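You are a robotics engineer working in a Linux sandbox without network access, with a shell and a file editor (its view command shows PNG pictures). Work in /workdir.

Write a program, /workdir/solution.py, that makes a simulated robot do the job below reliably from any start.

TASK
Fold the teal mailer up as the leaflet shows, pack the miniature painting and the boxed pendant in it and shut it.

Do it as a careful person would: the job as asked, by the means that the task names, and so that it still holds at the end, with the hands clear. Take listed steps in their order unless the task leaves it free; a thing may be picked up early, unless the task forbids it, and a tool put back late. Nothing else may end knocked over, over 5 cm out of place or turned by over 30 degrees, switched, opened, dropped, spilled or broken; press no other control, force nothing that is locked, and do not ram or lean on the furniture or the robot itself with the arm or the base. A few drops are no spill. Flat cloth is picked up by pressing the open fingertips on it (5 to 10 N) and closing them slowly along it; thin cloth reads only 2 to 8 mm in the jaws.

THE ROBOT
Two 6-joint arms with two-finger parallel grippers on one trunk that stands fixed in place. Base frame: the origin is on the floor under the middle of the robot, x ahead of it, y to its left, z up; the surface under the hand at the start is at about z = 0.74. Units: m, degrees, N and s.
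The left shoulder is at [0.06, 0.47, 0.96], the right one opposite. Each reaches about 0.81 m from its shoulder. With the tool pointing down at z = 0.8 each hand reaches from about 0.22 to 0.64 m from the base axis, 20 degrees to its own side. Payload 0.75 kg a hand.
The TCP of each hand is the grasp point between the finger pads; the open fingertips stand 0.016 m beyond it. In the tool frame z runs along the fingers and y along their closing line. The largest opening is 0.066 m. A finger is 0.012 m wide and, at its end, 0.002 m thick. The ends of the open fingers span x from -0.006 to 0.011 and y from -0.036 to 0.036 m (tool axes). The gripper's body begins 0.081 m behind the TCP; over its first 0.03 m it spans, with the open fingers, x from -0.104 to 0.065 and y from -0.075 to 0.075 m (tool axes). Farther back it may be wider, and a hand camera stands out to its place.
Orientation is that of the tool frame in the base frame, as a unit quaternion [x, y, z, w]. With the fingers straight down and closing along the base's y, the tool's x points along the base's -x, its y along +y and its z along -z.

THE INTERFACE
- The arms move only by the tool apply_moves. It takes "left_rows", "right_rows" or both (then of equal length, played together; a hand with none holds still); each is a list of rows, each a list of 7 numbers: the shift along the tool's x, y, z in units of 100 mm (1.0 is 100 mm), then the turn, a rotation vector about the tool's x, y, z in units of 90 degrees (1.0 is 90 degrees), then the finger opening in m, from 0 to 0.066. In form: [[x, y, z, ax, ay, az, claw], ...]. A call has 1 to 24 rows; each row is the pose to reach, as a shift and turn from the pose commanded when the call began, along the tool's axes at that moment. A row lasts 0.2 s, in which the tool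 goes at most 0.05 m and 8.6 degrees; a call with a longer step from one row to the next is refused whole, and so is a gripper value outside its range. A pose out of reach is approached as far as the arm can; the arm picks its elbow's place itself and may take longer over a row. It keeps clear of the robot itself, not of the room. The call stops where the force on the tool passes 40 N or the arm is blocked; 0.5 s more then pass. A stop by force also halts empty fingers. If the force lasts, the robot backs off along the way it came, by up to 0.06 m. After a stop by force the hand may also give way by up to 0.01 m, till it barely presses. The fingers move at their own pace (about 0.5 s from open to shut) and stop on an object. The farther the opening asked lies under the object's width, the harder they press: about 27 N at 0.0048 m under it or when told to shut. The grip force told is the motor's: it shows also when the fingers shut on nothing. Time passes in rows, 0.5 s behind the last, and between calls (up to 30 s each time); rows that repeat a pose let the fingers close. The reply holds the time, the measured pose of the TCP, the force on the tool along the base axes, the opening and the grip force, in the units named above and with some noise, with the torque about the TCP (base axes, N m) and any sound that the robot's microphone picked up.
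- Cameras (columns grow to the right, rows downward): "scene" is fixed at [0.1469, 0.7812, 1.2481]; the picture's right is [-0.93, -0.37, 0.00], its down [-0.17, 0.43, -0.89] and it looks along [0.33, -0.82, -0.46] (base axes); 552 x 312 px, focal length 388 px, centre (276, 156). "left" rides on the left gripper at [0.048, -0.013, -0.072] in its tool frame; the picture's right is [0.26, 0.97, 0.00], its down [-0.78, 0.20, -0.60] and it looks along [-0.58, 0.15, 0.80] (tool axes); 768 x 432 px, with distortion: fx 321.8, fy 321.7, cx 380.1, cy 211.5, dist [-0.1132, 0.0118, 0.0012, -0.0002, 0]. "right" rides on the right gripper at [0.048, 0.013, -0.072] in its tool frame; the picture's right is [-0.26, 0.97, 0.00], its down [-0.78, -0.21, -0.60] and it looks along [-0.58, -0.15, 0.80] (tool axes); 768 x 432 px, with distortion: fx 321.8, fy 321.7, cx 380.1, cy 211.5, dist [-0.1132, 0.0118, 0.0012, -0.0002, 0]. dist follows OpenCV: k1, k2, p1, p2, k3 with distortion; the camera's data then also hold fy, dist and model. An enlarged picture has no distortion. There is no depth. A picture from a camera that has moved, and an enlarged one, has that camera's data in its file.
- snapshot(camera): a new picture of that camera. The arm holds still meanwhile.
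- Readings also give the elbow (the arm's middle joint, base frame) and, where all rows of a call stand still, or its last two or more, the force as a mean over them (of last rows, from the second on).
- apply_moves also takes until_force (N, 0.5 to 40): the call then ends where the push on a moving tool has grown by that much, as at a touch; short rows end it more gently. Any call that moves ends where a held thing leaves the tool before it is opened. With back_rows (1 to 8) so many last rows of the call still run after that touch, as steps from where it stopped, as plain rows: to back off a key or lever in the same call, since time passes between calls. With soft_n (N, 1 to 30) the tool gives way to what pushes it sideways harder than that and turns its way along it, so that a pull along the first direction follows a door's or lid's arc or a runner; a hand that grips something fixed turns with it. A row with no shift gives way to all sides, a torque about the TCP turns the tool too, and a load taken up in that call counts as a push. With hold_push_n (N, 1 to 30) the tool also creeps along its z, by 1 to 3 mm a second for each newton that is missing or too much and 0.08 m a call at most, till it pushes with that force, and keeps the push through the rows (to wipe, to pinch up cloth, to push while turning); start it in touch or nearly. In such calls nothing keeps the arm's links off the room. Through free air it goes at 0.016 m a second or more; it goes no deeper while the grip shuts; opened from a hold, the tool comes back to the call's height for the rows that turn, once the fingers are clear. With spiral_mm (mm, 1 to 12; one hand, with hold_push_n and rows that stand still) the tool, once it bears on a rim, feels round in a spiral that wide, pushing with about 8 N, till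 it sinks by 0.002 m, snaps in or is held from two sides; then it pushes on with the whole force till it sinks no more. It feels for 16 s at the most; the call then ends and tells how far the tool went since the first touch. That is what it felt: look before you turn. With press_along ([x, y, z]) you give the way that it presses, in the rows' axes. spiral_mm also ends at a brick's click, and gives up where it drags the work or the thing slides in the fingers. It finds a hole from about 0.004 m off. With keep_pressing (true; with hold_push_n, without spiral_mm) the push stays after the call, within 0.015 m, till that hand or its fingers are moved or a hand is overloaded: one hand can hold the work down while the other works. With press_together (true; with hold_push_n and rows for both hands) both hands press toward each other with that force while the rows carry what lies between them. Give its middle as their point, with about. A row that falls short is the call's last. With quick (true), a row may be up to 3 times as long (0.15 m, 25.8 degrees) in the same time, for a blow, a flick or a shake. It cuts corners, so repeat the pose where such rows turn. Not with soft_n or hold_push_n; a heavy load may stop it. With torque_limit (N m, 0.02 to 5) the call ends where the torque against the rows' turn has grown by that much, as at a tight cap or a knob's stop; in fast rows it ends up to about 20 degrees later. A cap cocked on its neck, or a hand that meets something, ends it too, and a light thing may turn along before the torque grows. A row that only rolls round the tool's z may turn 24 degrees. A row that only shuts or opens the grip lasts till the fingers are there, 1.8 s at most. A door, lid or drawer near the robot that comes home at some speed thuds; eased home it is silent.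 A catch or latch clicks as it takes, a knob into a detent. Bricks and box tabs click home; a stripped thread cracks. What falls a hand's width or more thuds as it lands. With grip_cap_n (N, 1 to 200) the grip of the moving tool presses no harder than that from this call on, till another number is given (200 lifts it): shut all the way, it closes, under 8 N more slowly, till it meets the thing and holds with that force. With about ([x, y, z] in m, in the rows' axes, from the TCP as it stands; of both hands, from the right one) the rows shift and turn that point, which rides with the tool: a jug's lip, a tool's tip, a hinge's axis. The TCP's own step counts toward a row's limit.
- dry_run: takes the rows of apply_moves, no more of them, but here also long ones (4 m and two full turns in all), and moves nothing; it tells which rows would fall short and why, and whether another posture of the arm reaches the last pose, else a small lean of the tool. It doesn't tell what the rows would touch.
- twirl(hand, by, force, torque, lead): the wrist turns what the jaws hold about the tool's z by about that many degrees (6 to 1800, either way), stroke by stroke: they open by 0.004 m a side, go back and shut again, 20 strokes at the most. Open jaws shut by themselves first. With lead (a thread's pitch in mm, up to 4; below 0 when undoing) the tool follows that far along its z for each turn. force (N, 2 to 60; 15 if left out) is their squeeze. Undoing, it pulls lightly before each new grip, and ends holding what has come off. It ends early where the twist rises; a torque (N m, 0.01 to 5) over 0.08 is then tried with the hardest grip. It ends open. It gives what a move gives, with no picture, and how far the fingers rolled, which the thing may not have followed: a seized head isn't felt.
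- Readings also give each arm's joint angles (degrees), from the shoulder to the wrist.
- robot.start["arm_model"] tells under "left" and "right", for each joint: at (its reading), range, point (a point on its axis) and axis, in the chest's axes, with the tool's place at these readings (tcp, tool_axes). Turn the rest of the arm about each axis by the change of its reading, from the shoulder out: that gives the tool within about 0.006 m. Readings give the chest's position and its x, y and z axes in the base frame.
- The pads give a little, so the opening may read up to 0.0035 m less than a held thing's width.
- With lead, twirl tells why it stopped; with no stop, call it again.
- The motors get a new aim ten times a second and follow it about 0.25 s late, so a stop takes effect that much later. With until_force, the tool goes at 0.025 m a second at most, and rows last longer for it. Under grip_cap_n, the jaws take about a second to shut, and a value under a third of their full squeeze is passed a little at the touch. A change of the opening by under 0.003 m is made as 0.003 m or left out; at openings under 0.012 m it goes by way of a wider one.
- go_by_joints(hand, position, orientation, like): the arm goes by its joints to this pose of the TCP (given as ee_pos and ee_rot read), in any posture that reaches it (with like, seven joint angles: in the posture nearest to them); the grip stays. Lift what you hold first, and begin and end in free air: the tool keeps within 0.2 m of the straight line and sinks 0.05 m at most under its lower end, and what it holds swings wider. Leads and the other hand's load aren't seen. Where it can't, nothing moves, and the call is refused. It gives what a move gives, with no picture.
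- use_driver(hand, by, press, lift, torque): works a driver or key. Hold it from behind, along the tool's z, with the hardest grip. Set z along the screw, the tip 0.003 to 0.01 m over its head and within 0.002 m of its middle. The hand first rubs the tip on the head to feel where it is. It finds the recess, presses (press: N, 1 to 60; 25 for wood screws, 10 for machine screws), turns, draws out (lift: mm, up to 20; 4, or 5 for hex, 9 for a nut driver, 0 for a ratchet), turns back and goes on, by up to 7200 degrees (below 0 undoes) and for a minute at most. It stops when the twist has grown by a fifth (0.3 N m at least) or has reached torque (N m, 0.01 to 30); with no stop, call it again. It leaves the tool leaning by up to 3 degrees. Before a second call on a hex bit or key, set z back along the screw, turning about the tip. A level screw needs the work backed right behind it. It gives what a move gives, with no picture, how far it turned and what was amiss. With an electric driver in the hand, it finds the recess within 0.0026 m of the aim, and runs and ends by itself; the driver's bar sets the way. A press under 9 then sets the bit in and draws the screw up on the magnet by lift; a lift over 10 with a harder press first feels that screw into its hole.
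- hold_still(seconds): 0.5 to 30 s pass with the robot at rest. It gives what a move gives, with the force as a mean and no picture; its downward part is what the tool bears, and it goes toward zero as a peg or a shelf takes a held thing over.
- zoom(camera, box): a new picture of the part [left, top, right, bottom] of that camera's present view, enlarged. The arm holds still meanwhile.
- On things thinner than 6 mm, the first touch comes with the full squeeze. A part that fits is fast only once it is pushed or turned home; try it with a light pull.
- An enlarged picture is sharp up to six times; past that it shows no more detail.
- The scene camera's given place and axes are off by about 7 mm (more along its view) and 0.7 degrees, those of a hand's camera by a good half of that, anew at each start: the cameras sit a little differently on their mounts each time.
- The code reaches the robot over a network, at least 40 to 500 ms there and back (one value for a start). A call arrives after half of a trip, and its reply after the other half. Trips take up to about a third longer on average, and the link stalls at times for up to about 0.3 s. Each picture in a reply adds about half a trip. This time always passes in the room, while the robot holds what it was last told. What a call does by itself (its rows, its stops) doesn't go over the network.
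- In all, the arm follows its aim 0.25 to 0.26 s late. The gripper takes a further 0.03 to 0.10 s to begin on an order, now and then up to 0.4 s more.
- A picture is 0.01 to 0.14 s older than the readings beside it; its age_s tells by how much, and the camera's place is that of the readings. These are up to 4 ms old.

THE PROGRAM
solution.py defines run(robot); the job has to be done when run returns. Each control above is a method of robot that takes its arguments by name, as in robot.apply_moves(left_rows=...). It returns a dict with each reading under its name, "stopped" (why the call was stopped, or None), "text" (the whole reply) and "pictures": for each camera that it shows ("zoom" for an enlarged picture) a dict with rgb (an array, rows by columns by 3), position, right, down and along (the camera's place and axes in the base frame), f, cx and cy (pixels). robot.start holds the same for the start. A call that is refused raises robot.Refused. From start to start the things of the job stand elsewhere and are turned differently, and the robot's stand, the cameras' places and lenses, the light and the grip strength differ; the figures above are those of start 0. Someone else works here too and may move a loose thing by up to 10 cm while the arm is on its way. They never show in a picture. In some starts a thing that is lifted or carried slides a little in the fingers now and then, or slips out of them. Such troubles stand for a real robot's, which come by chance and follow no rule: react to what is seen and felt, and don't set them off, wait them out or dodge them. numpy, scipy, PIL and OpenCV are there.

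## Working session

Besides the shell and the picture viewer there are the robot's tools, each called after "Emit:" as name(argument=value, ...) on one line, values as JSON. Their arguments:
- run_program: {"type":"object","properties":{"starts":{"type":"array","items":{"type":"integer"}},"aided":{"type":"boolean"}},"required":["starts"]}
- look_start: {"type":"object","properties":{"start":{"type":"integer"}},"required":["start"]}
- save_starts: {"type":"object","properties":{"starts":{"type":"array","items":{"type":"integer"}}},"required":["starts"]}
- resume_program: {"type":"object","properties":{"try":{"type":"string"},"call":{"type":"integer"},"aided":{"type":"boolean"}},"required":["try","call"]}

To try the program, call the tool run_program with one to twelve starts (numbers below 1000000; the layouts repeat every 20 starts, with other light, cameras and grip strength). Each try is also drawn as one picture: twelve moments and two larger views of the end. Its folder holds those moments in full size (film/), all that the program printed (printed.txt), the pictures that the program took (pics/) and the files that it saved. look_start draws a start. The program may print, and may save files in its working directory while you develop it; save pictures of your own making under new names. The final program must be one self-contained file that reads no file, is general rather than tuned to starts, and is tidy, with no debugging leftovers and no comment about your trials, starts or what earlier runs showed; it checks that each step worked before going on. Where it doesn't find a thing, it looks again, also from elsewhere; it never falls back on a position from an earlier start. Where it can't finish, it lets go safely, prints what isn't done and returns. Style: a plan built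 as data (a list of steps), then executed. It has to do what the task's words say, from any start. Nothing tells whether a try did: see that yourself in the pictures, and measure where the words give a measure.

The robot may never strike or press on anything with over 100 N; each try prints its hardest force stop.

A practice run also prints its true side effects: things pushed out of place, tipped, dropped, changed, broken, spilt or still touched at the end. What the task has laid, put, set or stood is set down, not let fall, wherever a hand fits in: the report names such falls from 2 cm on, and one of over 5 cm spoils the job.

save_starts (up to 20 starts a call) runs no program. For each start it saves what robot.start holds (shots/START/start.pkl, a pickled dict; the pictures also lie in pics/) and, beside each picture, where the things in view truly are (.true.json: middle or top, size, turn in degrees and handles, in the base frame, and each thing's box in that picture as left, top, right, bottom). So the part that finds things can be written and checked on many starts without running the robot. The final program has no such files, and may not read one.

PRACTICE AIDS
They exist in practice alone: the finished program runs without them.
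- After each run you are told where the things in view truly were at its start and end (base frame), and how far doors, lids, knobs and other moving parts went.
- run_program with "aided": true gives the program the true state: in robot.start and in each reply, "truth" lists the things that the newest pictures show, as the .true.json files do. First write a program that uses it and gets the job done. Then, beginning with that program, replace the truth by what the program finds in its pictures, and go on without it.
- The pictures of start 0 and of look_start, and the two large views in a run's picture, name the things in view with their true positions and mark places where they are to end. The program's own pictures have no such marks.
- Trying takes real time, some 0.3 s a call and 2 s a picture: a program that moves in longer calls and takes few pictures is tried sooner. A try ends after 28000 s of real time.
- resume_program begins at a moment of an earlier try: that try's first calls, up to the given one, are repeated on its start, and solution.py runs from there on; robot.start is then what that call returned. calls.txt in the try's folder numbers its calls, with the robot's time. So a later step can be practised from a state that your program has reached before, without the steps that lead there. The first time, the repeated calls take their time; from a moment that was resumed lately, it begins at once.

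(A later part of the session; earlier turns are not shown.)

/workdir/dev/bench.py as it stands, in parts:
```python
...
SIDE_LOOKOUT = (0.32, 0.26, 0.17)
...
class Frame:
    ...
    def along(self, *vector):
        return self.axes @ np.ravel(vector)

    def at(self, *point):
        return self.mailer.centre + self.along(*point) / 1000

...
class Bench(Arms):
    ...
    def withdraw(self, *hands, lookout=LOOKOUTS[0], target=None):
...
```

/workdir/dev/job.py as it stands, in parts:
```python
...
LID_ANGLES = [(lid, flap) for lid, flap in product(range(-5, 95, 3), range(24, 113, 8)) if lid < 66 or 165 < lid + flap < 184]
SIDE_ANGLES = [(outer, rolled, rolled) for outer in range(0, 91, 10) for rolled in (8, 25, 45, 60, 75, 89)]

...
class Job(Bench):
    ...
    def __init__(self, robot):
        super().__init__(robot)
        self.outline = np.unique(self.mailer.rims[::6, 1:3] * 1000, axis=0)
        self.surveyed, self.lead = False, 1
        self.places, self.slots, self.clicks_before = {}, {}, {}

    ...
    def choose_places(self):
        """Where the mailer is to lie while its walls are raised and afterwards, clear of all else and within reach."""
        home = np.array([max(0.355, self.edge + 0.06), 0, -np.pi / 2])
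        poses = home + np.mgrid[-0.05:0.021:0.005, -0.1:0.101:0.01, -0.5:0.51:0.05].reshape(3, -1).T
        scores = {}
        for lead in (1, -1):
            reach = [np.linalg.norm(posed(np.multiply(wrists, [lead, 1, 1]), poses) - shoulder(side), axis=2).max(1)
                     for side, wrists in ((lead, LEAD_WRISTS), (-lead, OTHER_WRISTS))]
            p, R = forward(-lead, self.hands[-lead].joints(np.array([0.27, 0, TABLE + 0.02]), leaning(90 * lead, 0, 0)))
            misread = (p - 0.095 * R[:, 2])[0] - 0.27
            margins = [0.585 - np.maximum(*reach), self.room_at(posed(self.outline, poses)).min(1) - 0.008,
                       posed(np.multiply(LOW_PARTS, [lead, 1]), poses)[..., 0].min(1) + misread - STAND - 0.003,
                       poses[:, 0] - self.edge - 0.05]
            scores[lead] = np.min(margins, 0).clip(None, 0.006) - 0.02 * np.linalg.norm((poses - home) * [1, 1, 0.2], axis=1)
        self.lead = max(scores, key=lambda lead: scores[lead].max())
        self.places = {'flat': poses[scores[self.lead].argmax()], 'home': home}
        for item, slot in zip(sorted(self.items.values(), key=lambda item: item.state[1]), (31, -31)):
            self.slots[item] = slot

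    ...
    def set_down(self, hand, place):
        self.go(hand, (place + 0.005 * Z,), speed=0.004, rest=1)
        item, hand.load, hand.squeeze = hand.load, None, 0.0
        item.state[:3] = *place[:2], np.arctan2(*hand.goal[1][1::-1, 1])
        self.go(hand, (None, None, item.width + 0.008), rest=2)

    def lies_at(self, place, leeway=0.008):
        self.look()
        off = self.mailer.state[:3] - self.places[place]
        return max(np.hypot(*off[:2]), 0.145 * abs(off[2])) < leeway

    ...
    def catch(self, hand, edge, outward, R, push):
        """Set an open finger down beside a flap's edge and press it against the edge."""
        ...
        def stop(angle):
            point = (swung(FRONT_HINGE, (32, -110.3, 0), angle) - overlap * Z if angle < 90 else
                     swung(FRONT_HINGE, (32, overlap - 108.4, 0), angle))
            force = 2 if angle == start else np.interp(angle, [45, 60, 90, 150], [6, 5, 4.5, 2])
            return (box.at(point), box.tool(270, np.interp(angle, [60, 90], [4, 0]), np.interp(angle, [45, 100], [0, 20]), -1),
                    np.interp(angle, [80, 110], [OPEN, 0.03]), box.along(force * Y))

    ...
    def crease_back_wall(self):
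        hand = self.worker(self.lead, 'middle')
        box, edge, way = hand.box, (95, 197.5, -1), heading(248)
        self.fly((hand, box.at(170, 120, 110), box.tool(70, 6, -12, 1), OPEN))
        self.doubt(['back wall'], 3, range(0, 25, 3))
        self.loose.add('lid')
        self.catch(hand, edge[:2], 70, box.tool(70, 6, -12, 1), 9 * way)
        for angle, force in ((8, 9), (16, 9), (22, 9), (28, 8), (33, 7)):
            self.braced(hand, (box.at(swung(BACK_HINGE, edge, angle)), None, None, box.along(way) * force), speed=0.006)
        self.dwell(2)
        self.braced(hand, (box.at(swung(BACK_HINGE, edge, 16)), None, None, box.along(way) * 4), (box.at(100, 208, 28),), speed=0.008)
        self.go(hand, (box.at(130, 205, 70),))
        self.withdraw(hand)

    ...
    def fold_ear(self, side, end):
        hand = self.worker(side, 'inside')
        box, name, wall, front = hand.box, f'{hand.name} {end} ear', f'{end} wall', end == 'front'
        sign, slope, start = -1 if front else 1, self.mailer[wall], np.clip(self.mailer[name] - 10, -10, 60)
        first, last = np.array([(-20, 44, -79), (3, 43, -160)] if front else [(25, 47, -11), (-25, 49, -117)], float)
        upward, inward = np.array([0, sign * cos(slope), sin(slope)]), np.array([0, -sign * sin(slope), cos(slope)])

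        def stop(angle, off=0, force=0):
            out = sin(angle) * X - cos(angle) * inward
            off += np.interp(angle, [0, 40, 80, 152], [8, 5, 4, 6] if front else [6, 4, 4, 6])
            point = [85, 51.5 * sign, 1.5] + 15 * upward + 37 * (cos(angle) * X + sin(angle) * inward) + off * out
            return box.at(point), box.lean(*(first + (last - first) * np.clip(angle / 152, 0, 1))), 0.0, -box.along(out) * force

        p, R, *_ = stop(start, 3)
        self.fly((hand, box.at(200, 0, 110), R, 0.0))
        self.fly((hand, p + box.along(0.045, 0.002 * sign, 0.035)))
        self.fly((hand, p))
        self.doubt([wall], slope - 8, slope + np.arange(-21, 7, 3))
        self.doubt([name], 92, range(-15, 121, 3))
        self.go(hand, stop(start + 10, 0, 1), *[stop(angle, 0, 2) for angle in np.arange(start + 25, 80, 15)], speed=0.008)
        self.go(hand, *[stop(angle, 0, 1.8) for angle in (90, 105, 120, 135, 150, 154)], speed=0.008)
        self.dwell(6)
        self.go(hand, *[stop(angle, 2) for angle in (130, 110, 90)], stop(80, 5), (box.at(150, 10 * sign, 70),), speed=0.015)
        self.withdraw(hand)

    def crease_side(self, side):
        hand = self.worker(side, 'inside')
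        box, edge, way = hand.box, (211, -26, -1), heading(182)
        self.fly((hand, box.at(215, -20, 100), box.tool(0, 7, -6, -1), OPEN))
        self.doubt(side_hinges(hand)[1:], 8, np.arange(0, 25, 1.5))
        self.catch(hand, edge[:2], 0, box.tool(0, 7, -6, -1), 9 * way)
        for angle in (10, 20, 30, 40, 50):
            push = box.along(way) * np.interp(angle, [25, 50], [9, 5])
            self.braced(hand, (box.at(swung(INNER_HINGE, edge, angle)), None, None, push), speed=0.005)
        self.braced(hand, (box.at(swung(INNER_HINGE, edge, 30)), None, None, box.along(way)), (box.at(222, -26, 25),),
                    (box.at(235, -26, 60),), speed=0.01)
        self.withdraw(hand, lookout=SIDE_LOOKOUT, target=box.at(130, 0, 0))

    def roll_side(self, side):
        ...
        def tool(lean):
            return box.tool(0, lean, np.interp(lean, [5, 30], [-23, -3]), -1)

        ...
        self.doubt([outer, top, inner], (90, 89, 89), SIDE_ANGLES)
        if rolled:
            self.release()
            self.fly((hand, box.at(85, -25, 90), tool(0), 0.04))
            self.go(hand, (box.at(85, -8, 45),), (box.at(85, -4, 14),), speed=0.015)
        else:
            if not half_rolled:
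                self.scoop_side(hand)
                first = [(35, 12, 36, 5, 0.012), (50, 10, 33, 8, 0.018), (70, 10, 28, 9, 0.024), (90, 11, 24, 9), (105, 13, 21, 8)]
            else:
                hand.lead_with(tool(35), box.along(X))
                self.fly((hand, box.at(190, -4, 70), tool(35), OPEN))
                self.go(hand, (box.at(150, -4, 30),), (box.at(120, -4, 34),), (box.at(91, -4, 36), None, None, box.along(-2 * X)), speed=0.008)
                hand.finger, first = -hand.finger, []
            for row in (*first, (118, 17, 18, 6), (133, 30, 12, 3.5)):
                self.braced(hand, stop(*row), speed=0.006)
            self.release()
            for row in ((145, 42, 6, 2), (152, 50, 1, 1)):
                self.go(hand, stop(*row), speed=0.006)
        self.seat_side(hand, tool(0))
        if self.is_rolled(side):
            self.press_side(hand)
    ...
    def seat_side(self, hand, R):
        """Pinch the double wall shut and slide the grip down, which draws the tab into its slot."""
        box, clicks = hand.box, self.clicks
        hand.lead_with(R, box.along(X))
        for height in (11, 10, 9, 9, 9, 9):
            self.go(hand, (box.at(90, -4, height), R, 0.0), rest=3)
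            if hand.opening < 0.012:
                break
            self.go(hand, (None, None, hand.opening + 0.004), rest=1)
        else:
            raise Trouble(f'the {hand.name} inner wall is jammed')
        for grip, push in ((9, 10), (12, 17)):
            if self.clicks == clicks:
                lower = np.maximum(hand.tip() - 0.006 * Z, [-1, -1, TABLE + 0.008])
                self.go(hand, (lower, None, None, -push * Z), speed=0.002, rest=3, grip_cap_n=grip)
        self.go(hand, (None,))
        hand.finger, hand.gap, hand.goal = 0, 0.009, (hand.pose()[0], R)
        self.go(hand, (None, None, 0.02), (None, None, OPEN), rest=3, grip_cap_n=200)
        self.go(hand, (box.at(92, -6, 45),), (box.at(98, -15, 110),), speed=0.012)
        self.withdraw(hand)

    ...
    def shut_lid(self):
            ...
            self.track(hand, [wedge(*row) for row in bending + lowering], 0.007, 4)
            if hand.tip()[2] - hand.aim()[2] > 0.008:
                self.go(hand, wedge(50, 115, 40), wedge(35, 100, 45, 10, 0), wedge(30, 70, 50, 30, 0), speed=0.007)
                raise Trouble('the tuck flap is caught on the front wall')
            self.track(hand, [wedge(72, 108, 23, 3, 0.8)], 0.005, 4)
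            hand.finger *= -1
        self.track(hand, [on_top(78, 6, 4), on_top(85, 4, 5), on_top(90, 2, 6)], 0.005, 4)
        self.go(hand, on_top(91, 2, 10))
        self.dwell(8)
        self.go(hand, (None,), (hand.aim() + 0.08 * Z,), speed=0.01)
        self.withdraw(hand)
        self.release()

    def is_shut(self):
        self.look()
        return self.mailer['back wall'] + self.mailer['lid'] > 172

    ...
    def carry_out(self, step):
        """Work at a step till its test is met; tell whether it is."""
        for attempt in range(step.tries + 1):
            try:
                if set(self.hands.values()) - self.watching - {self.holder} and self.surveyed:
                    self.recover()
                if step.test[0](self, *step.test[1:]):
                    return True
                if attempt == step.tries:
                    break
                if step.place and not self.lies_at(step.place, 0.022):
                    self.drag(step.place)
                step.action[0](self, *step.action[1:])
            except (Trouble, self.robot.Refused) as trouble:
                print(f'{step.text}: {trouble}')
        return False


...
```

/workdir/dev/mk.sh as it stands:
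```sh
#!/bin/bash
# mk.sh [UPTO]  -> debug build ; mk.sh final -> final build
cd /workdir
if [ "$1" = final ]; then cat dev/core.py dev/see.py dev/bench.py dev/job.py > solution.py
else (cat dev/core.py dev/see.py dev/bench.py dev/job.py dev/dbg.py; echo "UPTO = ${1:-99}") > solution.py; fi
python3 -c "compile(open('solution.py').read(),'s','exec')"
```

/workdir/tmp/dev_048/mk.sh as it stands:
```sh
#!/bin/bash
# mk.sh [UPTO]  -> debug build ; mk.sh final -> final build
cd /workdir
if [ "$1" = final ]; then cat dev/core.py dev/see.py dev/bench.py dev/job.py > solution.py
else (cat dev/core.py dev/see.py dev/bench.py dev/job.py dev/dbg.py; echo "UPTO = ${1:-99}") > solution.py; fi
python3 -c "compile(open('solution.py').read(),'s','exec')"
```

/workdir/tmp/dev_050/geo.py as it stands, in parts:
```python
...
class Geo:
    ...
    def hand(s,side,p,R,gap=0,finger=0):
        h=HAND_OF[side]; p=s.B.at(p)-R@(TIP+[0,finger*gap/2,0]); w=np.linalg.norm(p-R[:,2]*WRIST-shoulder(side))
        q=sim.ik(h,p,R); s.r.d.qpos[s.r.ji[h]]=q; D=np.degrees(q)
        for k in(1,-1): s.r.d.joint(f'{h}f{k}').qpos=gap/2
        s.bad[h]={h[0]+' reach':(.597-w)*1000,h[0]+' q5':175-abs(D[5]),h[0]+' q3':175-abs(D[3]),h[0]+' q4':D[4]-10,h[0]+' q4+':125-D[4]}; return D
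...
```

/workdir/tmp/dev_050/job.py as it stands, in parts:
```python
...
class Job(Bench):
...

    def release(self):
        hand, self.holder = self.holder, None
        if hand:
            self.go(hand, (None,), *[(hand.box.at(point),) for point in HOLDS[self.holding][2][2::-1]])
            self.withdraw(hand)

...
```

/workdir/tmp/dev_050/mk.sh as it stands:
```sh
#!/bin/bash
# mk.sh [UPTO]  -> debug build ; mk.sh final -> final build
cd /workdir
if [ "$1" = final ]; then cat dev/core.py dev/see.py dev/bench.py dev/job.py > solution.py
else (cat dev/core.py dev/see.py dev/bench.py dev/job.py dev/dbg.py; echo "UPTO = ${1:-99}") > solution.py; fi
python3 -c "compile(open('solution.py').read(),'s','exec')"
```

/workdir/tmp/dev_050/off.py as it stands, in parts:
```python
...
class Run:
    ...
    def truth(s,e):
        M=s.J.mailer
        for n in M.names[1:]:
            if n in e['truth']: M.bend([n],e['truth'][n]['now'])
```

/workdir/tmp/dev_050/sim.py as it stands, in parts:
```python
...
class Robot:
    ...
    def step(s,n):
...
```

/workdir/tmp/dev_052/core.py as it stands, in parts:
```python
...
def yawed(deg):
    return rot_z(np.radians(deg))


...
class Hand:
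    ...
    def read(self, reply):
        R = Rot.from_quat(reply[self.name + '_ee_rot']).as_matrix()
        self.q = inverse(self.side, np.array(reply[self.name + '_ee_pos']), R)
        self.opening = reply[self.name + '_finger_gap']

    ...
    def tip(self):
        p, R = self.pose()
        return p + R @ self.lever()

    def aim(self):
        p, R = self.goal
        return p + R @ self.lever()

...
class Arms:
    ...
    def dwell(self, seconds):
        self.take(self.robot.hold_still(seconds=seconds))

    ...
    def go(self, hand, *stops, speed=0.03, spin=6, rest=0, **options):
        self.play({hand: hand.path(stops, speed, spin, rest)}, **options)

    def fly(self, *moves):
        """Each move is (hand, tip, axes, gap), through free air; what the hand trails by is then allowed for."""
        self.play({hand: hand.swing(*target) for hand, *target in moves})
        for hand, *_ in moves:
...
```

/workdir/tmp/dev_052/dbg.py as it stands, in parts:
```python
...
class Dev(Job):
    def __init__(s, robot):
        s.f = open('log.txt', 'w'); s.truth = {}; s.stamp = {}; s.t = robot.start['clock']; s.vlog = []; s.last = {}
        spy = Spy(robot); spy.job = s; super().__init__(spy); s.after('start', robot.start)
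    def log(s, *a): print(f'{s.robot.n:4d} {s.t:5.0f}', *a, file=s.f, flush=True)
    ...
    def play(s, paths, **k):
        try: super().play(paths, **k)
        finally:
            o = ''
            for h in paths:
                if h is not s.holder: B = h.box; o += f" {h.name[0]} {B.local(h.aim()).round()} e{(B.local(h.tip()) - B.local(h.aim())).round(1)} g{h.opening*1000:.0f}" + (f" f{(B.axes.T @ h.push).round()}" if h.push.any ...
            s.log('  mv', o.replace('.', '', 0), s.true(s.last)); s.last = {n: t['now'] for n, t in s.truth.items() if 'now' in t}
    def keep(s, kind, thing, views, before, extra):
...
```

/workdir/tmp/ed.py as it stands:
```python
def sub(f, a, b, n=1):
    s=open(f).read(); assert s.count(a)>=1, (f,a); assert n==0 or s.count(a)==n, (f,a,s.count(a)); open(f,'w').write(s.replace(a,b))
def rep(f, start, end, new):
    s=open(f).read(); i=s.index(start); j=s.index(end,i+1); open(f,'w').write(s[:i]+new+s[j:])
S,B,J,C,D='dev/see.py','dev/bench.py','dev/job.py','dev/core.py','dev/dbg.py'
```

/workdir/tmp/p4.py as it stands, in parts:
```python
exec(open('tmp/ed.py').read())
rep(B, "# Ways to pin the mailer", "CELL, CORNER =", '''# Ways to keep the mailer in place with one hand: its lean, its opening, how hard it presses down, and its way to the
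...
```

```bash
cd /workdir; cat > tmp/e53.py <<'E'
exec(open('tmp/ed.py').read())
sub(J,"        self.go(hand, (None, None, item.width + 0.008), rest=2)",
      "        self.go(hand, *[(None, None, item.width + more) for more in (-0.003, -0.003, 0.0005, 0.0005, 0.004)], rest=1)")
sub(J,"np.array([max(0.355, self.edge + 0.06), 0, -np.pi / 2])","np.array([max(0.36, self.edge + 0.06), 0, -np.pi / 2])")
sub(J,"""        self.catch(hand, edge[:2], 70, box.tool(70, 6, -12, 1), 9 * way)
        for angle, force in ((8, 9), (16, 9), (22, 9), (28, 8), (33, 7)):""",
"""        self.catch(hand, edge[:2], 70, box.tool(70, 6, -12, 1), 11 * way)
        for angle, force in ((8, 11), (16, 11), (22, 11), (28, 10.5), (33, 9.5)):""")
sub(J,"sign, slope, start = -1 if front else 1, self.mailer[wall], np.clip(self.mailer[name] - 10, -10, 60)","sign, slope = -1 if front else 1, self.mailer[wall]")
sub(J,"""        p, R, *_ = stop(start, 3)
        self.fly((hand, box.at(200, 0, 110), R, 0.0))
        self.fly((hand, p + box.along(0.045, 0.002 * sign, 0.035)))""",
"""        p, R, *_ = stop(-12, 6) if front else stop(-10, 3)
        self.fly((hand, box.at(200, 0, 110), R, 0.0))
        self.fly((hand, p + box.along(0.045, -0.007 if front else 0.002, 0.035)))""")
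sub(J,"self.go(hand, stop(start + 10, 0, 1), *[stop(angle, 0, 2) for angle in np.arange(start + 25, 80, 15)], speed=0.008)",
      "self.go(hand, stop(0, 0, 1), *[stop(angle, 0, 2) for angle in range(15, 80, 15)], speed=0.008)")
sub(J,"""(box.at(150, 10 * sign, 70),), speed=0.015)
        self.withdraw(hand)""","""(box.at(150, 10 * sign, 70),), speed=0.015)
        self.watch_side(hand)""")
sub(J,"        self.withdraw(hand, lookout=SIDE_LOOKOUT, target=box.at(130, 0, 0))","        self.watch_side(hand)")
sub(J,"""(box.at(98, -15, 110),), speed=0.012)
        self.withdraw(hand)""","""(box.at(98, -15, 110),), speed=0.012)
        self.watch_side(hand)""")
sub(B,"    def release(self):","""    def watch_side(self, hand):
        self.withdraw(hand, lookout=SIDE_LOOKOUT, target=hand.box.at(130, 0, 0))

    def release(self):""")
sub(J,"first = [(35, 12, 36, 5, 0.012), (50, 10, 33, 8, 0.018), (70, 10, 28, 9, 0.024), (90, 11, 24, 9), (105, 13, 21, 8)]",
      "first = [(35, 9, 36, 5, 0.012), (50, 7, 33, 8, 0.018), (70, 7, 28, 9, 0.024), (90, 10, 24, 9), (105, 13, 21, 8)]")
sub(J,"hand.finger, first = -hand.finger, []","hand.finger, first = -hand.finger, [(90, 4, 22, 8), (100, 5, 20, 18), (110, 9, 19, 12)]")
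sub(J,"if step.place and not self.lies_at(step.place, 0.022):","if step.place and not self.lies_at(step.place, 0.022 if attempt < 2 else 0.01):")
sub(J,"""        self.dwell(8)
        self.go(hand, (None,), (hand.aim() + 0.08 * Z,), speed=0.01)""","""        self.dwell(8)
        self.lid_sank = hand.tip()[2] - hand.aim()[2] < 0.005
        self.go(hand, (None,), (hand.aim() + 0.08 * Z,), speed=0.01)""")
sub(J,"        return self.mailer['back wall'] + self.mailer['lid'] > 172","        return self.lid_sank and self.mailer['back wall'] + self.mailer['lid'] > 172")
sub(J,"self.surveyed, self.lead = False, 1","self.surveyed, self.lid_sank, self.lead = False, False, 1")
sub(J,"SIDE_ANGLES = [(outer, rolled, rolled) for outer in range(0, 91, 10) for rolled in (8, 25, 45, 60, 75, 89)]",
      "SIDE_ANGLES = [(outer, *rolled) for outer in range(0, 91, 10)\n               for rolled in ((8, 8), (20, 30), (45, 45), (30, 80), (60, 60), (70, 80), (89, 89))]")
# debug: item places, and states picked by the arms' pose
sub(D,"            s.log('  mv',","""            m = s.truth.get('teal mailer')
            for n in s.items:
                if m and n in s.truth:
                    p = (yawed(-m['yaw']) @ np.subtract(s.truth[n]['centre'], m['centre']) * 1000).round()
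                    if abs(p[0]) < 90 and abs(p[1]) < 60 and abs(p - s.at.get(n, 0)).max() > 1.5: o += f' {n[0]}{p}'; s.at[n] = p
            s.log('  mv',""")
sub(D,"s.vlog = []; s.last = {}","s.vlog = []; s.last = {}; s.at = {}")
E
python3 tmp/e53.py; grep -n "on_top(91" -A3 dev/job.py; for r in 052_start{7,28,16,18,19,23,25}; do echo $r $(grep -E "mv  . \[ *-?[0-9.]+ +-?[0-9.]+ +6[0-9]\.\].*-10\.\]" runs/$r/log.txt | grep -o 'e\[[^]]*\]'); done
```

```text
659:        self.go(hand, on_top(91, 2, 10))
660-        self.dwell(8)
661-        self.lid_sank = hand.tip()[2] - hand.aim()[2] < 0.005
662-        self.go(hand, (None,), (hand.aim() + 0.08 * Z,), speed=0.01)
052_start7 e[-1.2 3. 9.3] e[-1.3 3.2 10.3] e[-2.7 2.5 11.3]
052_start28 e[-1.2 3.1 9.6] e[-1.4 3.2 10.5]
052_start16 e[-3.1 4.3 9.5] e[-3.2 4.6 10.5] e[-3.8 2.3 11.5] e[-1.8 1.3 11.4] e[-2.1 1.3 12.2] e[-0.9 -1.4 -0.6]
052_start18 e[2.3 1.2 0.1]
052_start19 e[1.4 1.3 0.7]
052_start23 e[-0.5 2.4 0.2]
052_start25 e[2.1 2.7 0.6]
```

```bash
cd /workdir; dev/mk.sh; cat tmp/A.txt; sed -n 1,166p dev/sim.py | grep -n "set\b\|ref\|spring\|stiff\|friction" | head -20; cat dev/loc.py
```

```text
'front wall':89,'back wall':90,'left front ear':89,'right front ear':89,'left back ear':89,'right back ear':89,'left outer wall':90,'right outer wall':90,'left wall top':90,'right wall top':90,'left inner wall':89,'right inner wall':89,'left lid wing':95,'right lid wing':95
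47:            out+=f'<body name="{k}" pos="{f(o-origin)}"><joint name="{k}" axis="{f(ax)}" range="{f(RANGE.get(k.split(" ",1)[-1] if k.startswith(("left","right")) else k,(-30,175)))}" stiffness="{MY*L/YIELD}" damping="0.004" armature="2e-5" frictionloss="0.001"/><geom name="{k}" type="mesh" mesh="{k}" class="card"/>{panel(k,o)}</body>'
50:    its=''.join(f'<body name="{n}" pos="{p[0]} {p[1]} {0.74+s[2]/2}" euler="0 0 {p[2]}"><freejoint name="{n}"/><geom name="{n}" type="box" size="{f(np.array(s)/2)}" mass="0.04" friction=".5" rgba=".8 .3 .7 1"/></body>' for n,s,p in zip(('miniature painting','boxed pendant'),((.051,.076,.017),(.052,.052,.018)),items))
54:        J=lambda i,ax,r:f'<joint name="{h}{i}" axis="{ax}" range="{-r} {r}" armature="{[.1,.4,.3,.05,.05,.02][i]}" damping="{KP[i]*0.08}" frictionloss="{FRIC[i]}"/>'
58:        fin=''.join(f'<body name="{h}f{s}" {B}><inertial pos="0 0 0" mass="0.05" diaginertia="1e-5 1e-5 1e-5"/><joint name="{h}f{s}" type="slide" axis="0 {s} 0" range="0 0.034" damping="150" armature="1"/><geom name="{h} finger{s}" type="mesh" mesh="fin{s}" class="hand" friction=".55" {ct}/></body>' for s in(1,-1))
65:        eq+=f'<joint joint1="{h}f1" joint2="{h}f-1" solref="0.004 1" solimp=".99 .999 .001"/>'
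67:    <default><geom solref="0.005 1" solimp=".97 .995 .001"/><default class="card"><geom solimp=".995 .9995 .0005" density="170" friction=".3" rgba=".2 .6 .6 1"/></default><default class="hand"><geom solimp=".995 .9995 .0005" mass="0" friction=".5" rgba=".25 .25 .25 1"/></default></default>
68:    <asset>{''.join(meshes)}</asset><worldbody><geom name="table" type="box" pos="{edge+.4} 0 .72" size=".4 .8 .02" friction=".4" rgba=".8 .7 .5 1"/><geom name="stand" type="box" pos="0.04 0 .63" size=".12 .6 .2" rgba=".5 .5 .5 1"/>{mail}{its}{arms}</worldbody><actuator>{act}</actuator><equality>{eq}</equality></mujoco>'''
74:        s.qa=np.array([m.joint(k).qposadr[0] for k in PAN]); s.near={}; s.frames=[]; s.latched=set(); s.lim={}
77:                if n.endswith(k): i=m.joint(n).qposadr[0]; d.qpos[i]=m.qpos_spring[i]=np.radians(a)
78:        s.jid=[m.joint(k).id for k in PAN]; s.my=np.array([MY*v[4] for v in PAN.values()]); s.top=m.qpos_spring[s.qa]/KEEP+YIELD
90:            mujoco.mj_step(s.m,s.d,5); q=s.d.qpos[s.qa]; s.top=np.maximum(s.top,q); s.m.qpos_spring[s.qa]=r=KEEP*(s.top-YIELD); s.m.jnt_stiffness[s.jid]=s.my*np.interp(s.top,[YIELD,1.5],[1,SOFT])/(s.top-r)
import sys,os,time; sys.path.insert(0,'/workdir/dev'); import sim, numpy as np
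os.makedirs('/workdir/tmp/loc',exist_ok=True); os.chdir('/workdir/tmp/loc')
import types; mod=sys.modules['sol']=types.ModuleType('sol'); G=mod.__dict__; exec(open('/workdir/solution.py').read(),G)
kw=eval(f'dict({sys.argv[1]})') if len(sys.argv)>1 else dict(pose=(.35,-.008,-108))
r=sim.Robot(dq=G.get('DQ6'),**kw); t=time.time()
try: G['run'](r)
finally: r.save(); print('sim',round(r.d.time),'real',round(time.time()-t))
```

```bash
cd /workdir; A="'front wall':87,'back wall':85,'left front ear':89,'right front ear':92,'left back ear':89,'right back ear':92"; FROM=21 TO=22 timeout 500 python3 dev/loc.py "pose=(.36,0,-90),angles={$A,'left outer wall':52,'left wall top':33,'left inner wall':80}" | cut -c1-250; grep -v LOOK tmp/loc/log.txt | head -44 | cut -c1-150
```

```text
1 {'flat': array([355.,   0., -90.]), 'home': array([360.,   0., -90.])}
1 find the things True x1 [360 -0 -90] bw=85 fw=87 lbe=89 lfe=89 liw=80 low=52 lwt=33 rbe=92 rfe=92
     touch [] near [] 
22 roll the left side in True x1 [356 11 -90] bw=85 fw=87 lbe=89 lfe=89 liw=88 low=89 lwt=82 rbe=92 rfe=92
     touch ['r:base', 'l:left outer wall', 'l:left inner wall', 'l:base', 'l:left wall top'] near ['left d405|tuck flap 2', 'left d405|lid 3', 'left d405|left lid wing 3', 'left cam|front wall 4', 'left cam|left wall top 6'] 
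step 22, 69 s, real 7 s; 
sim 69 real 7
   0     0 ACT find the things
   2     6   mv  l [200. -40. 170.] e[ 0.1 -0.3 -1.3] g66 r [200. -40. 170.] e[ 0.1 -0.3 -1.3] g66 [360 -0 -90] bw=85 fw=87 lbe=89 lfe=89 liw=80 low=5
   2     6 PLACES 1 0.2 {'flat': array([355.,   0., -90.]), 'home': array([360.,   0., -90.])}
   2     6 STEP 1 find the things True x1 [360 -0 -90] bw=85 fw=87 lbe=89 lfe=89 liw=80 low=52 lwt=33 rbe=92 rfe=92
   2     6 ACT roll the left side in
   4    13   mv  r [190. -15. 130.] e[-0.  -0.1  1.5] g-1 [360 -0 -90] 
   5    14   mv  r [ 56. -14.  90.] e[-0.9 -0.8 -1.2] g-1 [360 -0 -90] 
   6    15   mv  r [ 46. -10.  12.] e[ 0.8  0.9 -1.3] g-1 [360 -0 -90] 
   7    16   mv  r [ 46. -10.   3.] e[-0.3  0.6  0.8] g-1 [360 0 -90] 
   8    17   mv  r [ 46. -10.   3.] e[-0.3  0.6  0.7] g-1 f[  0.   0. -22.] [360 0 -90] 
   9    21   mv  l [190.  -4.  70.] e[-0.3  0.7  1.5] g66 [360 0 -90] 
  10    25   mv  l [91. -4. 36.] e[ 1.5  0.6 -0.5] g66 f[-2.  0.  0.] [360 0 -90] low=86
  11    26   mv  l [78. -4. 66.] e[ 3.4 -1.2 -7.6] g16 f[-0. -0. -8.] [359 1 -90] liw=104
  12    28   mv  l [76. -4. 64.] e[ 3.5 -1.2 -6.7] g16 f[  3.  -0. -18.] [359 1 -90] liw=99 lwt=44
  13    28   mv  l [72. -4. 61.] e[ 5.2 -1.4 -7.3] g20 f[  4.  -0. -11.] [359 1 -90] liw=102 lwt=47
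  14    29   mv  l [65. -4. 55.] e[ 4.2 -0.7 -4.8] g27 f[ 3.  0. -5.] [359 1 -90] liw=95 low=84 lwt=42
  15    30   mv  l [58. -4. 42.] e[ 3.2  0.7 -2.9] g34 f[ 2.  0. -3.] [359 1 -90] liw=98 lwt=43
  16    33   mv  r [190. -15. 130.] e[0.9 0.9 0.9] g-1 [360 1 -90] 
  18    40   mv  r [200. -40. 170.] e[ 0.3 -0.1  0. ] g66 [360 1 -90] 
  19    41   mv  l [55. -4. 27.] e[ 3.   1.7 -1.8] g36 f[ 2. -0. -1.] [360 3 -90] liw=102 lwt=46
  20    42   mv  l [56. -4. 17.] e[ 2.4  1.1 -2.4] g35 f[ 1. -0. -0.] [359 2 -90] liw=107
  21    43   mv  l [90. -4. 11.] e[0.3 2.1 2. ] g10 [354 5 -90 TILT 5] liw=92 low=89 lwt=88
  22    44   mv  l [90. -2.  8.] e[ 0.7 -0.9 -2.7] g10 f[  0.   0. -10.] [356 6 -90] 
  23    46   mv  l [91. -3.  8.] e[ 0.2  0.1 -2.9] g10 f[  0.   0. -17.] [356 6 -90] 
  24    47   mv  l [91. -3.  8.] e[ 0.4  0.1 -2.7] g10 [356 6 -90] 
  25    48   mv  l [91. -3.  5.] e[0.1 0.2 0. ] g66 [356 11 -90] liw=88 lwt=82
  26    51   mv  l [ 98. -15. 110.] e[ 1.2 -0.7 -0.6] g66 [356 11 -90] 
  28    57   mv  l [260. -40. 170.] e[ 0.2 -0.2 -1.2] g66 [356 11 -90] 
  29    60   mv  l [110. -30. 100.] e[-0.9 -0.6  1. ] g-1 [356 11 -90] 
  30    60   mv  l [83. -5. 76.] e[ 0.8  1.3 -0.3] g-1 [356 11 -90] 
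  31    62   mv  l [83. -4. 64.] e[-0.7  0.3  0.3] g-1 [356 11 -90] 
  32    63   mv  l [83. -4. 64.] e[-0.6  0.  -1.1] g-1 f[  0.   0. -16.] [356 11 -90] lwt=86
  33    65   mv  l [120. -40. 110.] e[-0.  -0.2  0.4] g-1 [356 11 -90] lwt=82
  34    69   mv  l [189. -36. 170.] e[ 0.1 -0.5 -0.9] g66 [356 11 -90] 
  34    69 STEP 22 roll the left side in True x1 [356 11 -90] bw=85 fw=87 lbe=89 lfe=89 liw=88 low=89 lwt=82 rbe=92 rfe=92
```

```bash
cd /workdir; dev/mk.sh
```

```text
(no output)
```

Emit:
run_program(starts=[22,37,30,7,20,21,24,26,29,31,33,34], aided=true)

```text
start 22: the program ran to its end; ended at 1842 s after 838 calls; force stops 0; side effects: none; picture: runs/054_start22/film.png
truly, at the start (base frame, m): teal mailer middle [0.333, 0.111, 0.741], turned -152.0 degrees; miniature painting middle [0.349, 0.415, 0.748], turned -75.0 degrees; teal mailer inside top [0.335, 0.108, 0.743], turned -152.0 degrees; boxed pendant middle [0.291, -0.186, 0.749], turned -80.0 degrees; teal mailer right back ear middle [0.276, -0.009, 0.741], turned to 0.0 degrees (shut 90.0, open 0.0); teal mailer left front ear middle [0.391, 0.232, 0.741], turned to -0.0 degrees (shut 90.0, open 0.0); teal mailer right lid wing middle [0.322, -0.077, 0.741], turned to 0.0 degrees (shut 90.0, open 0.0); teal mailer right outer wall middle [0.229, 0.056, 0.741], turned to -0.0 degrees (shut 90.0, open 0.0); teal mailer back wall middle [0.372, 0.04, 0.741], turned to -0.0 degrees (shut 90.0, open 0.0); teal mailer right wall top middle [0.2, 0.041, 0.741], turned to -0.0 degrees (shut 90.0, open 0.0); teal mailer right inner wall middle [0.172, 0.026, 0.741], turned to -0.0 degrees (shut 90.0, open 0.0); teal mailer lid middle [0.409, -0.03, 0.741], turned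 to -0.0 degrees (shut 90.0, open 0.0); teal mailer front wall middle [0.296, 0.183, 0.741], turned to 0.0 degrees (shut 90.0, open 0.0); teal mailer left outer wall middle [0.438, 0.167, 0.741], turned to -0.0 degrees (shut 90.0, open 0.0); teal mailer left wall top middle [0.467, 0.182, 0.741], turned to -0.0 degrees (shut 90.0, open 0.0); teal mailer right front ear middle [0.201, 0.131, 0.741], turned to -0.0 degrees (shut 90.0, open 0.0)
truly, at the end (base frame, m): teal mailer middle [0.399, 0.014, 0.741], turned -86.0 degrees; miniature painting middle [0.396, 0.051, 0.751], turned -84.0 degrees; boxed pendant middle [0.4, -0.013, 0.752], turned -87.0 degrees; teal mailer left lid wing middle [0.415, 0.091, 0.847], turned to 95.9 degrees (shut 90.0, open 0.0); teal mailer left wall top middle [0.393, 0.099, 0.801], turned to 89.9 degrees (shut 90.0, open 0.0); teal mailer right lid wing middle [0.426, -0.059, 0.847], turned to 95.2 degrees (shut 90.0, open 0.0); teal mailer left outer wall middle [0.393, 0.103, 0.771], turned to 89.5 degrees (shut 90.0, open 0.0); teal mailer right wall top middle [0.405, -0.071, 0.801], turned to 90.4 degrees (shut 90.0, open 0.0); teal mailer left inner wall middle [0.393, 0.096, 0.772], turned to 89.4 degrees (shut 90.0, open 0.0); teal mailer right front ear middle [0.376, -0.073, 0.77], turned to 89.4 degrees (shut 90.0, open 0.0); teal mailer right outer wall middle [0.406, -0.074, 0.771], turned to 89.5 degrees (shut 90.0, open 0.0); teal mailer tuck flap middle [0.414, 0.015, 0.916], turned to 41.0 degrees (shut 90.0, open 0.0); teal mailer right inner wall middle [0.405, -0.067, 0.772], turned to 88.9 degrees (shut 90.0, open 0.0); teal mailer lid middle [0.442, 0.017, 0.85], turned to 7.6 degrees (shut 90.0, open 0.0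); teal mailer front wall middle [0.348, 0.011, 0.771], turned to 89.6 degrees (shut 90.0, open 0.0); teal mailer back wall middle [0.45, 0.018, 0.771], turned to 91.2 degrees (shut 90.0, open 0.0)
truly, parts that move: teal mailer right back ear turns from 90 (shut) to 0 (open) degrees: 0 at the start, -7.1 to 154.9 on the way, 89.5 at the end; teal mailer left front ear turns from 90 (shut) to 0 (open) degrees: -0 at the start, -20.1 to 157 on the way, 89.4 at the end; teal mailer right lid wing turns from 90 (shut) to 0 (open) degrees: 0 at the start, 0 to 172 on the way, 95.2 at the end; teal mailer right outer wall turns from 90 (shut) to 0 (open) degrees: -0 at the start, -0.1 to 90.5 on the way, 89.5 at the end; teal mailer back wall turns from 90 (shut) to 0 (open) degrees: -0 at the start, -0.1 to 91.3 on the way, 91.2 at the end; teal mailer right wall top turns from 90 (shut) to 0 (open) degrees: -0 at the start, -0 to 98.3 on the way, 90.4 at the end; teal mailer right inner wall turns from 90 (shut) to 0 (open) degrees: -0 at the start, -0.1 to 110 on the way, 88.9 at the end; teal mailer lid turns from 90 (shut) to 0 (open) degrees: -0 at the start, -0.3 to 19.3 on the way, 7.6 at the end
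step 32, 1840 s, real 1954 s; move the miniature painting out of the way: the miniature painting is not under the hand | move the miniature painting out of the way: the miniature painting has been moved | move the miniature painting out of the way x2 True | lay the mailer straight x5 True | crease the back wall x3 True | draw the mailer to the middle x2 True | pack the miniature painting: the miniature painting is not under the hand | pack the miniature painting x2 True

start 37: the program ran to its end; ended at 1231 s after 585 calls; force stops 4, the hardest at 40 N; side effects: none; picture: runs/054_start37/film.png
truly, at the start (base frame, m): teal mailer middle [0.462, 0.16, 0.741], turned -57.0 degrees; miniature painting middle [0.513, 0.411, 0.748], turned -79.0 degrees; teal mailer inside top [0.465, 0.162, 0.743], turned -57.0 degrees; boxed pendant middle [0.481, -0.19, 0.749], turned -57.0 degrees; teal mailer left inner wall middle [0.361, 0.313, 0.741], turned to -0.0 degrees (shut 90.0, open 0.0); teal mailer left wall top middle [0.379, 0.286, 0.741], turned to -0.0 degrees (shut 90.0, open 0.0); teal mailer left back ear middle [0.469, 0.294, 0.741], turned to 0.0 degrees (shut 90.0, open 0.0); teal mailer left outer wall middle [0.397, 0.259, 0.741], turned to -0.0 degrees (shut 90.0, open 0.0); teal mailer left lid wing middle [0.541, 0.331, 0.741], turned to 0.0 degrees (shut 90.0, open 0.0); teal mailer left front ear middle [0.336, 0.206, 0.741], turned to -0.0 degrees (shut 90.0, open 0.0); teal mailer right front ear middle [0.454, 0.027, 0.741], turned to -0.0 degrees (shut 90.0, open 0.0); teal mailer front wall middle [0.394, 0.116, 0.741], turned to 0.0 degrees (shut 90.0, open 0.0); teal mailer back wall middle [0.529, 0.205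, 0.741], turned to -0.0 degrees (shut 90.0, open 0.0); teal mailer lid middle [0.596, 0.249, 0.741], turned to -0.0 degrees (shut 90.0, open 0.0); teal mailer right outer wall middle [0.526, 0.062, 0.741], turned to -0.0 degrees (shut 90.0, open 0.0); teal mailer tuck flap middle [0.659, 0.29, 0.741], turned to -0.0 degrees (shut 90.0, open 0.0)
truly, at the end (base frame, m): teal mailer middle [0.348, -0.085, 0.742], turned -122.0 degrees; miniature painting middle [0.455, 0.382, 0.748], turned -89.0 degrees; teal mailer inside top [0.351, -0.087, 0.743], turned -122.0 degrees; boxed pendant middle [0.438, -0.258, 0.749], turned -90.0 degrees; teal mailer right lid wing middle [0.308, -0.176, 0.836], turned to 0.9 degrees (shut 90.0, open 0.0); teal mailer lid middle [0.361, -0.093, 0.837], turned to 42.5 degrees (shut 90.0, open 0.0); teal mailer right inner wall middle [0.258, -0.227, 0.79], turned to 19.0 degrees (shut 90.0, open 0.0); teal mailer tuck flap middle [0.316, -0.065, 0.891], turned to 1.5 degrees (shut 90.0, open 0.0); teal mailer right back ear middle [0.327, -0.171, 0.769], turned to 92.3 degrees (shut 90.0, open 0.0); teal mailer right wall top middle [0.271, -0.207, 0.768], turned to 1.1 degrees (shut 90.0, open 0.0); teal mailer back wall middle [0.391, -0.112, 0.771], turned to 91.2 degrees (shut 90.0, open 0.0); teal mailer right outer wall middle [0.286, -0.182, 0.754], turned to 25.5 degrees (shut 90.0, open 0.0); teal mailer right front ear middle [0.278, -0.14, 0.77], turned to 92.4 degrees (shut 90.0, open 0.0); teal mailer left lid wing middle [0.414, -0.01, 0.837], turned to -1.3 degrees (shut 90.0, open 0.0); teal mailer left front ear middle [0.368, 0.003, 0.77], turned to 89.4 degrees (shut 90.0, open 0.0); teal mailer left wall top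 middle [0.393, -0.013, 0.8], turned to 95.0 degrees (shut 90.0, open 0.0)
truly, parts that move: teal mailer left inner wall turns from 90 (shut) to 0 (open) degrees: -0 at the start, -0.1 to 110.5 on the way, 84.3 at the end; teal mailer left wall top turns from 90 (shut) to 0 (open) degrees: -0 at the start, -0 to 95.3 on the way, 95 at the end; teal mailer left back ear turns from 90 (shut) to 0 (open) degrees: 0 at the start, -2.8 to 159.2 on the way, 89.5 at the end; teal mailer left outer wall turns from 90 (shut) to 0 (open) degrees: -0 at the start, -0.1 to 91.6 on the way, 89.6 at the end; teal mailer left lid wing turns from 90 (shut) to 0 (open) degrees: 0 at the start, -13.2 to 11.9 on the way, -1.3 at the end; teal mailer left front ear turns from 90 (shut) to 0 (open) degrees: -0 at the start, -20.2 to 157.7 on the way, 89.4 at the end; teal mailer right front ear turns from 90 (shut) to 0 (open) degrees: -0 at the start, -20.2 to 158 on the way, 92.4 at the end; teal mailer front wall turns from 90 (shut) to 0 (open) degrees: 0 at the start, -0.4 to 143.6 on the way, 88.9 at the end
step 26, 1231 s, real 1430 s; roll the right side in: stopped in row 3 (right hand): the force on the tool passed its limit at 40 N (the rea | roll the right side in: stopped in row 2 (right hand): the force on the tool passed its limit at 40 N (the rea | roll the right side in: stopped in row 2 (right hand): the force on the tool passed its limit at 40 N (the rea | roll the right side in: stopped in row 2 (right hand): the force on the tool passed its limit at 40 N (the rea | roll the right side in: the mailer cannot be made out | roll the right side in: the mailer cannot be made out | roll the right side in: the mailer cannot be made out | roll the right side in x5 False

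start 30: the program ran to its end; ended at 1364 s after 788 calls; force stops 2, the hardest at 42 N; side effects: none; picture: runs/054_start30/film.png
truly, at the start (base frame, m): teal mailer middle [0.296, -0.008, 0.741], turned -97.0 degrees; miniature painting middle [0.332, 0.334, 0.748], turned -101.0 degrees; teal mailer inside top [0.3, -0.009, 0.743], turned -97.0 degrees; boxed pendant middle [0.293, -0.285, 0.749], turned -85.0 degrees; teal mailer left wall top middle [0.314, 0.142, 0.741], turned to -0.0 degrees (shut 90.0, open 0.0); teal mailer left outer wall middle [0.31, 0.109, 0.741], turned to -0.0 degrees (shut 90.0, open 0.0); teal mailer left inner wall middle [0.317, 0.173, 0.741], turned to -0.0 degrees (shut 90.0, open 0.0); teal mailer left back ear middle [0.387, 0.089, 0.741], turned to 0.0 degrees (shut 90.0, open 0.0); teal mailer left front ear middle [0.229, 0.108, 0.741], turned to -0.0 degrees (shut 90.0, open 0.0); teal mailer right outer wall middle [0.282, -0.125, 0.741], turned to -0.0 degrees (shut 90.0, open 0.0); teal mailer right wall top middle [0.278, -0.158, 0.741], turned to -0.0 degrees (shut 90.0, open 0.0); teal mailer right front ear middle [0.204, -0.105, 0.741], turned to -0.0 degrees (shut 90.0, open 0.0); teal mailer right inner wall middle [0.274, -0.19, 0.741], turned to -0.0 degrees (shut 90.0, open 0.0); teal mailer left lid wing middle [0.467, 0.07, 0.741], turned to 0.0 degrees (shut 90.0, open 0.0); teal mailer back wall middle [0.376, -0.018, 0.741], turned to -0.0 degrees (shut 90.0, open 0.0); teal mailer right back ear middle [0.362, -0.124, 0.741], turned to 0.0 degrees (shut 90.0, open 0.0)
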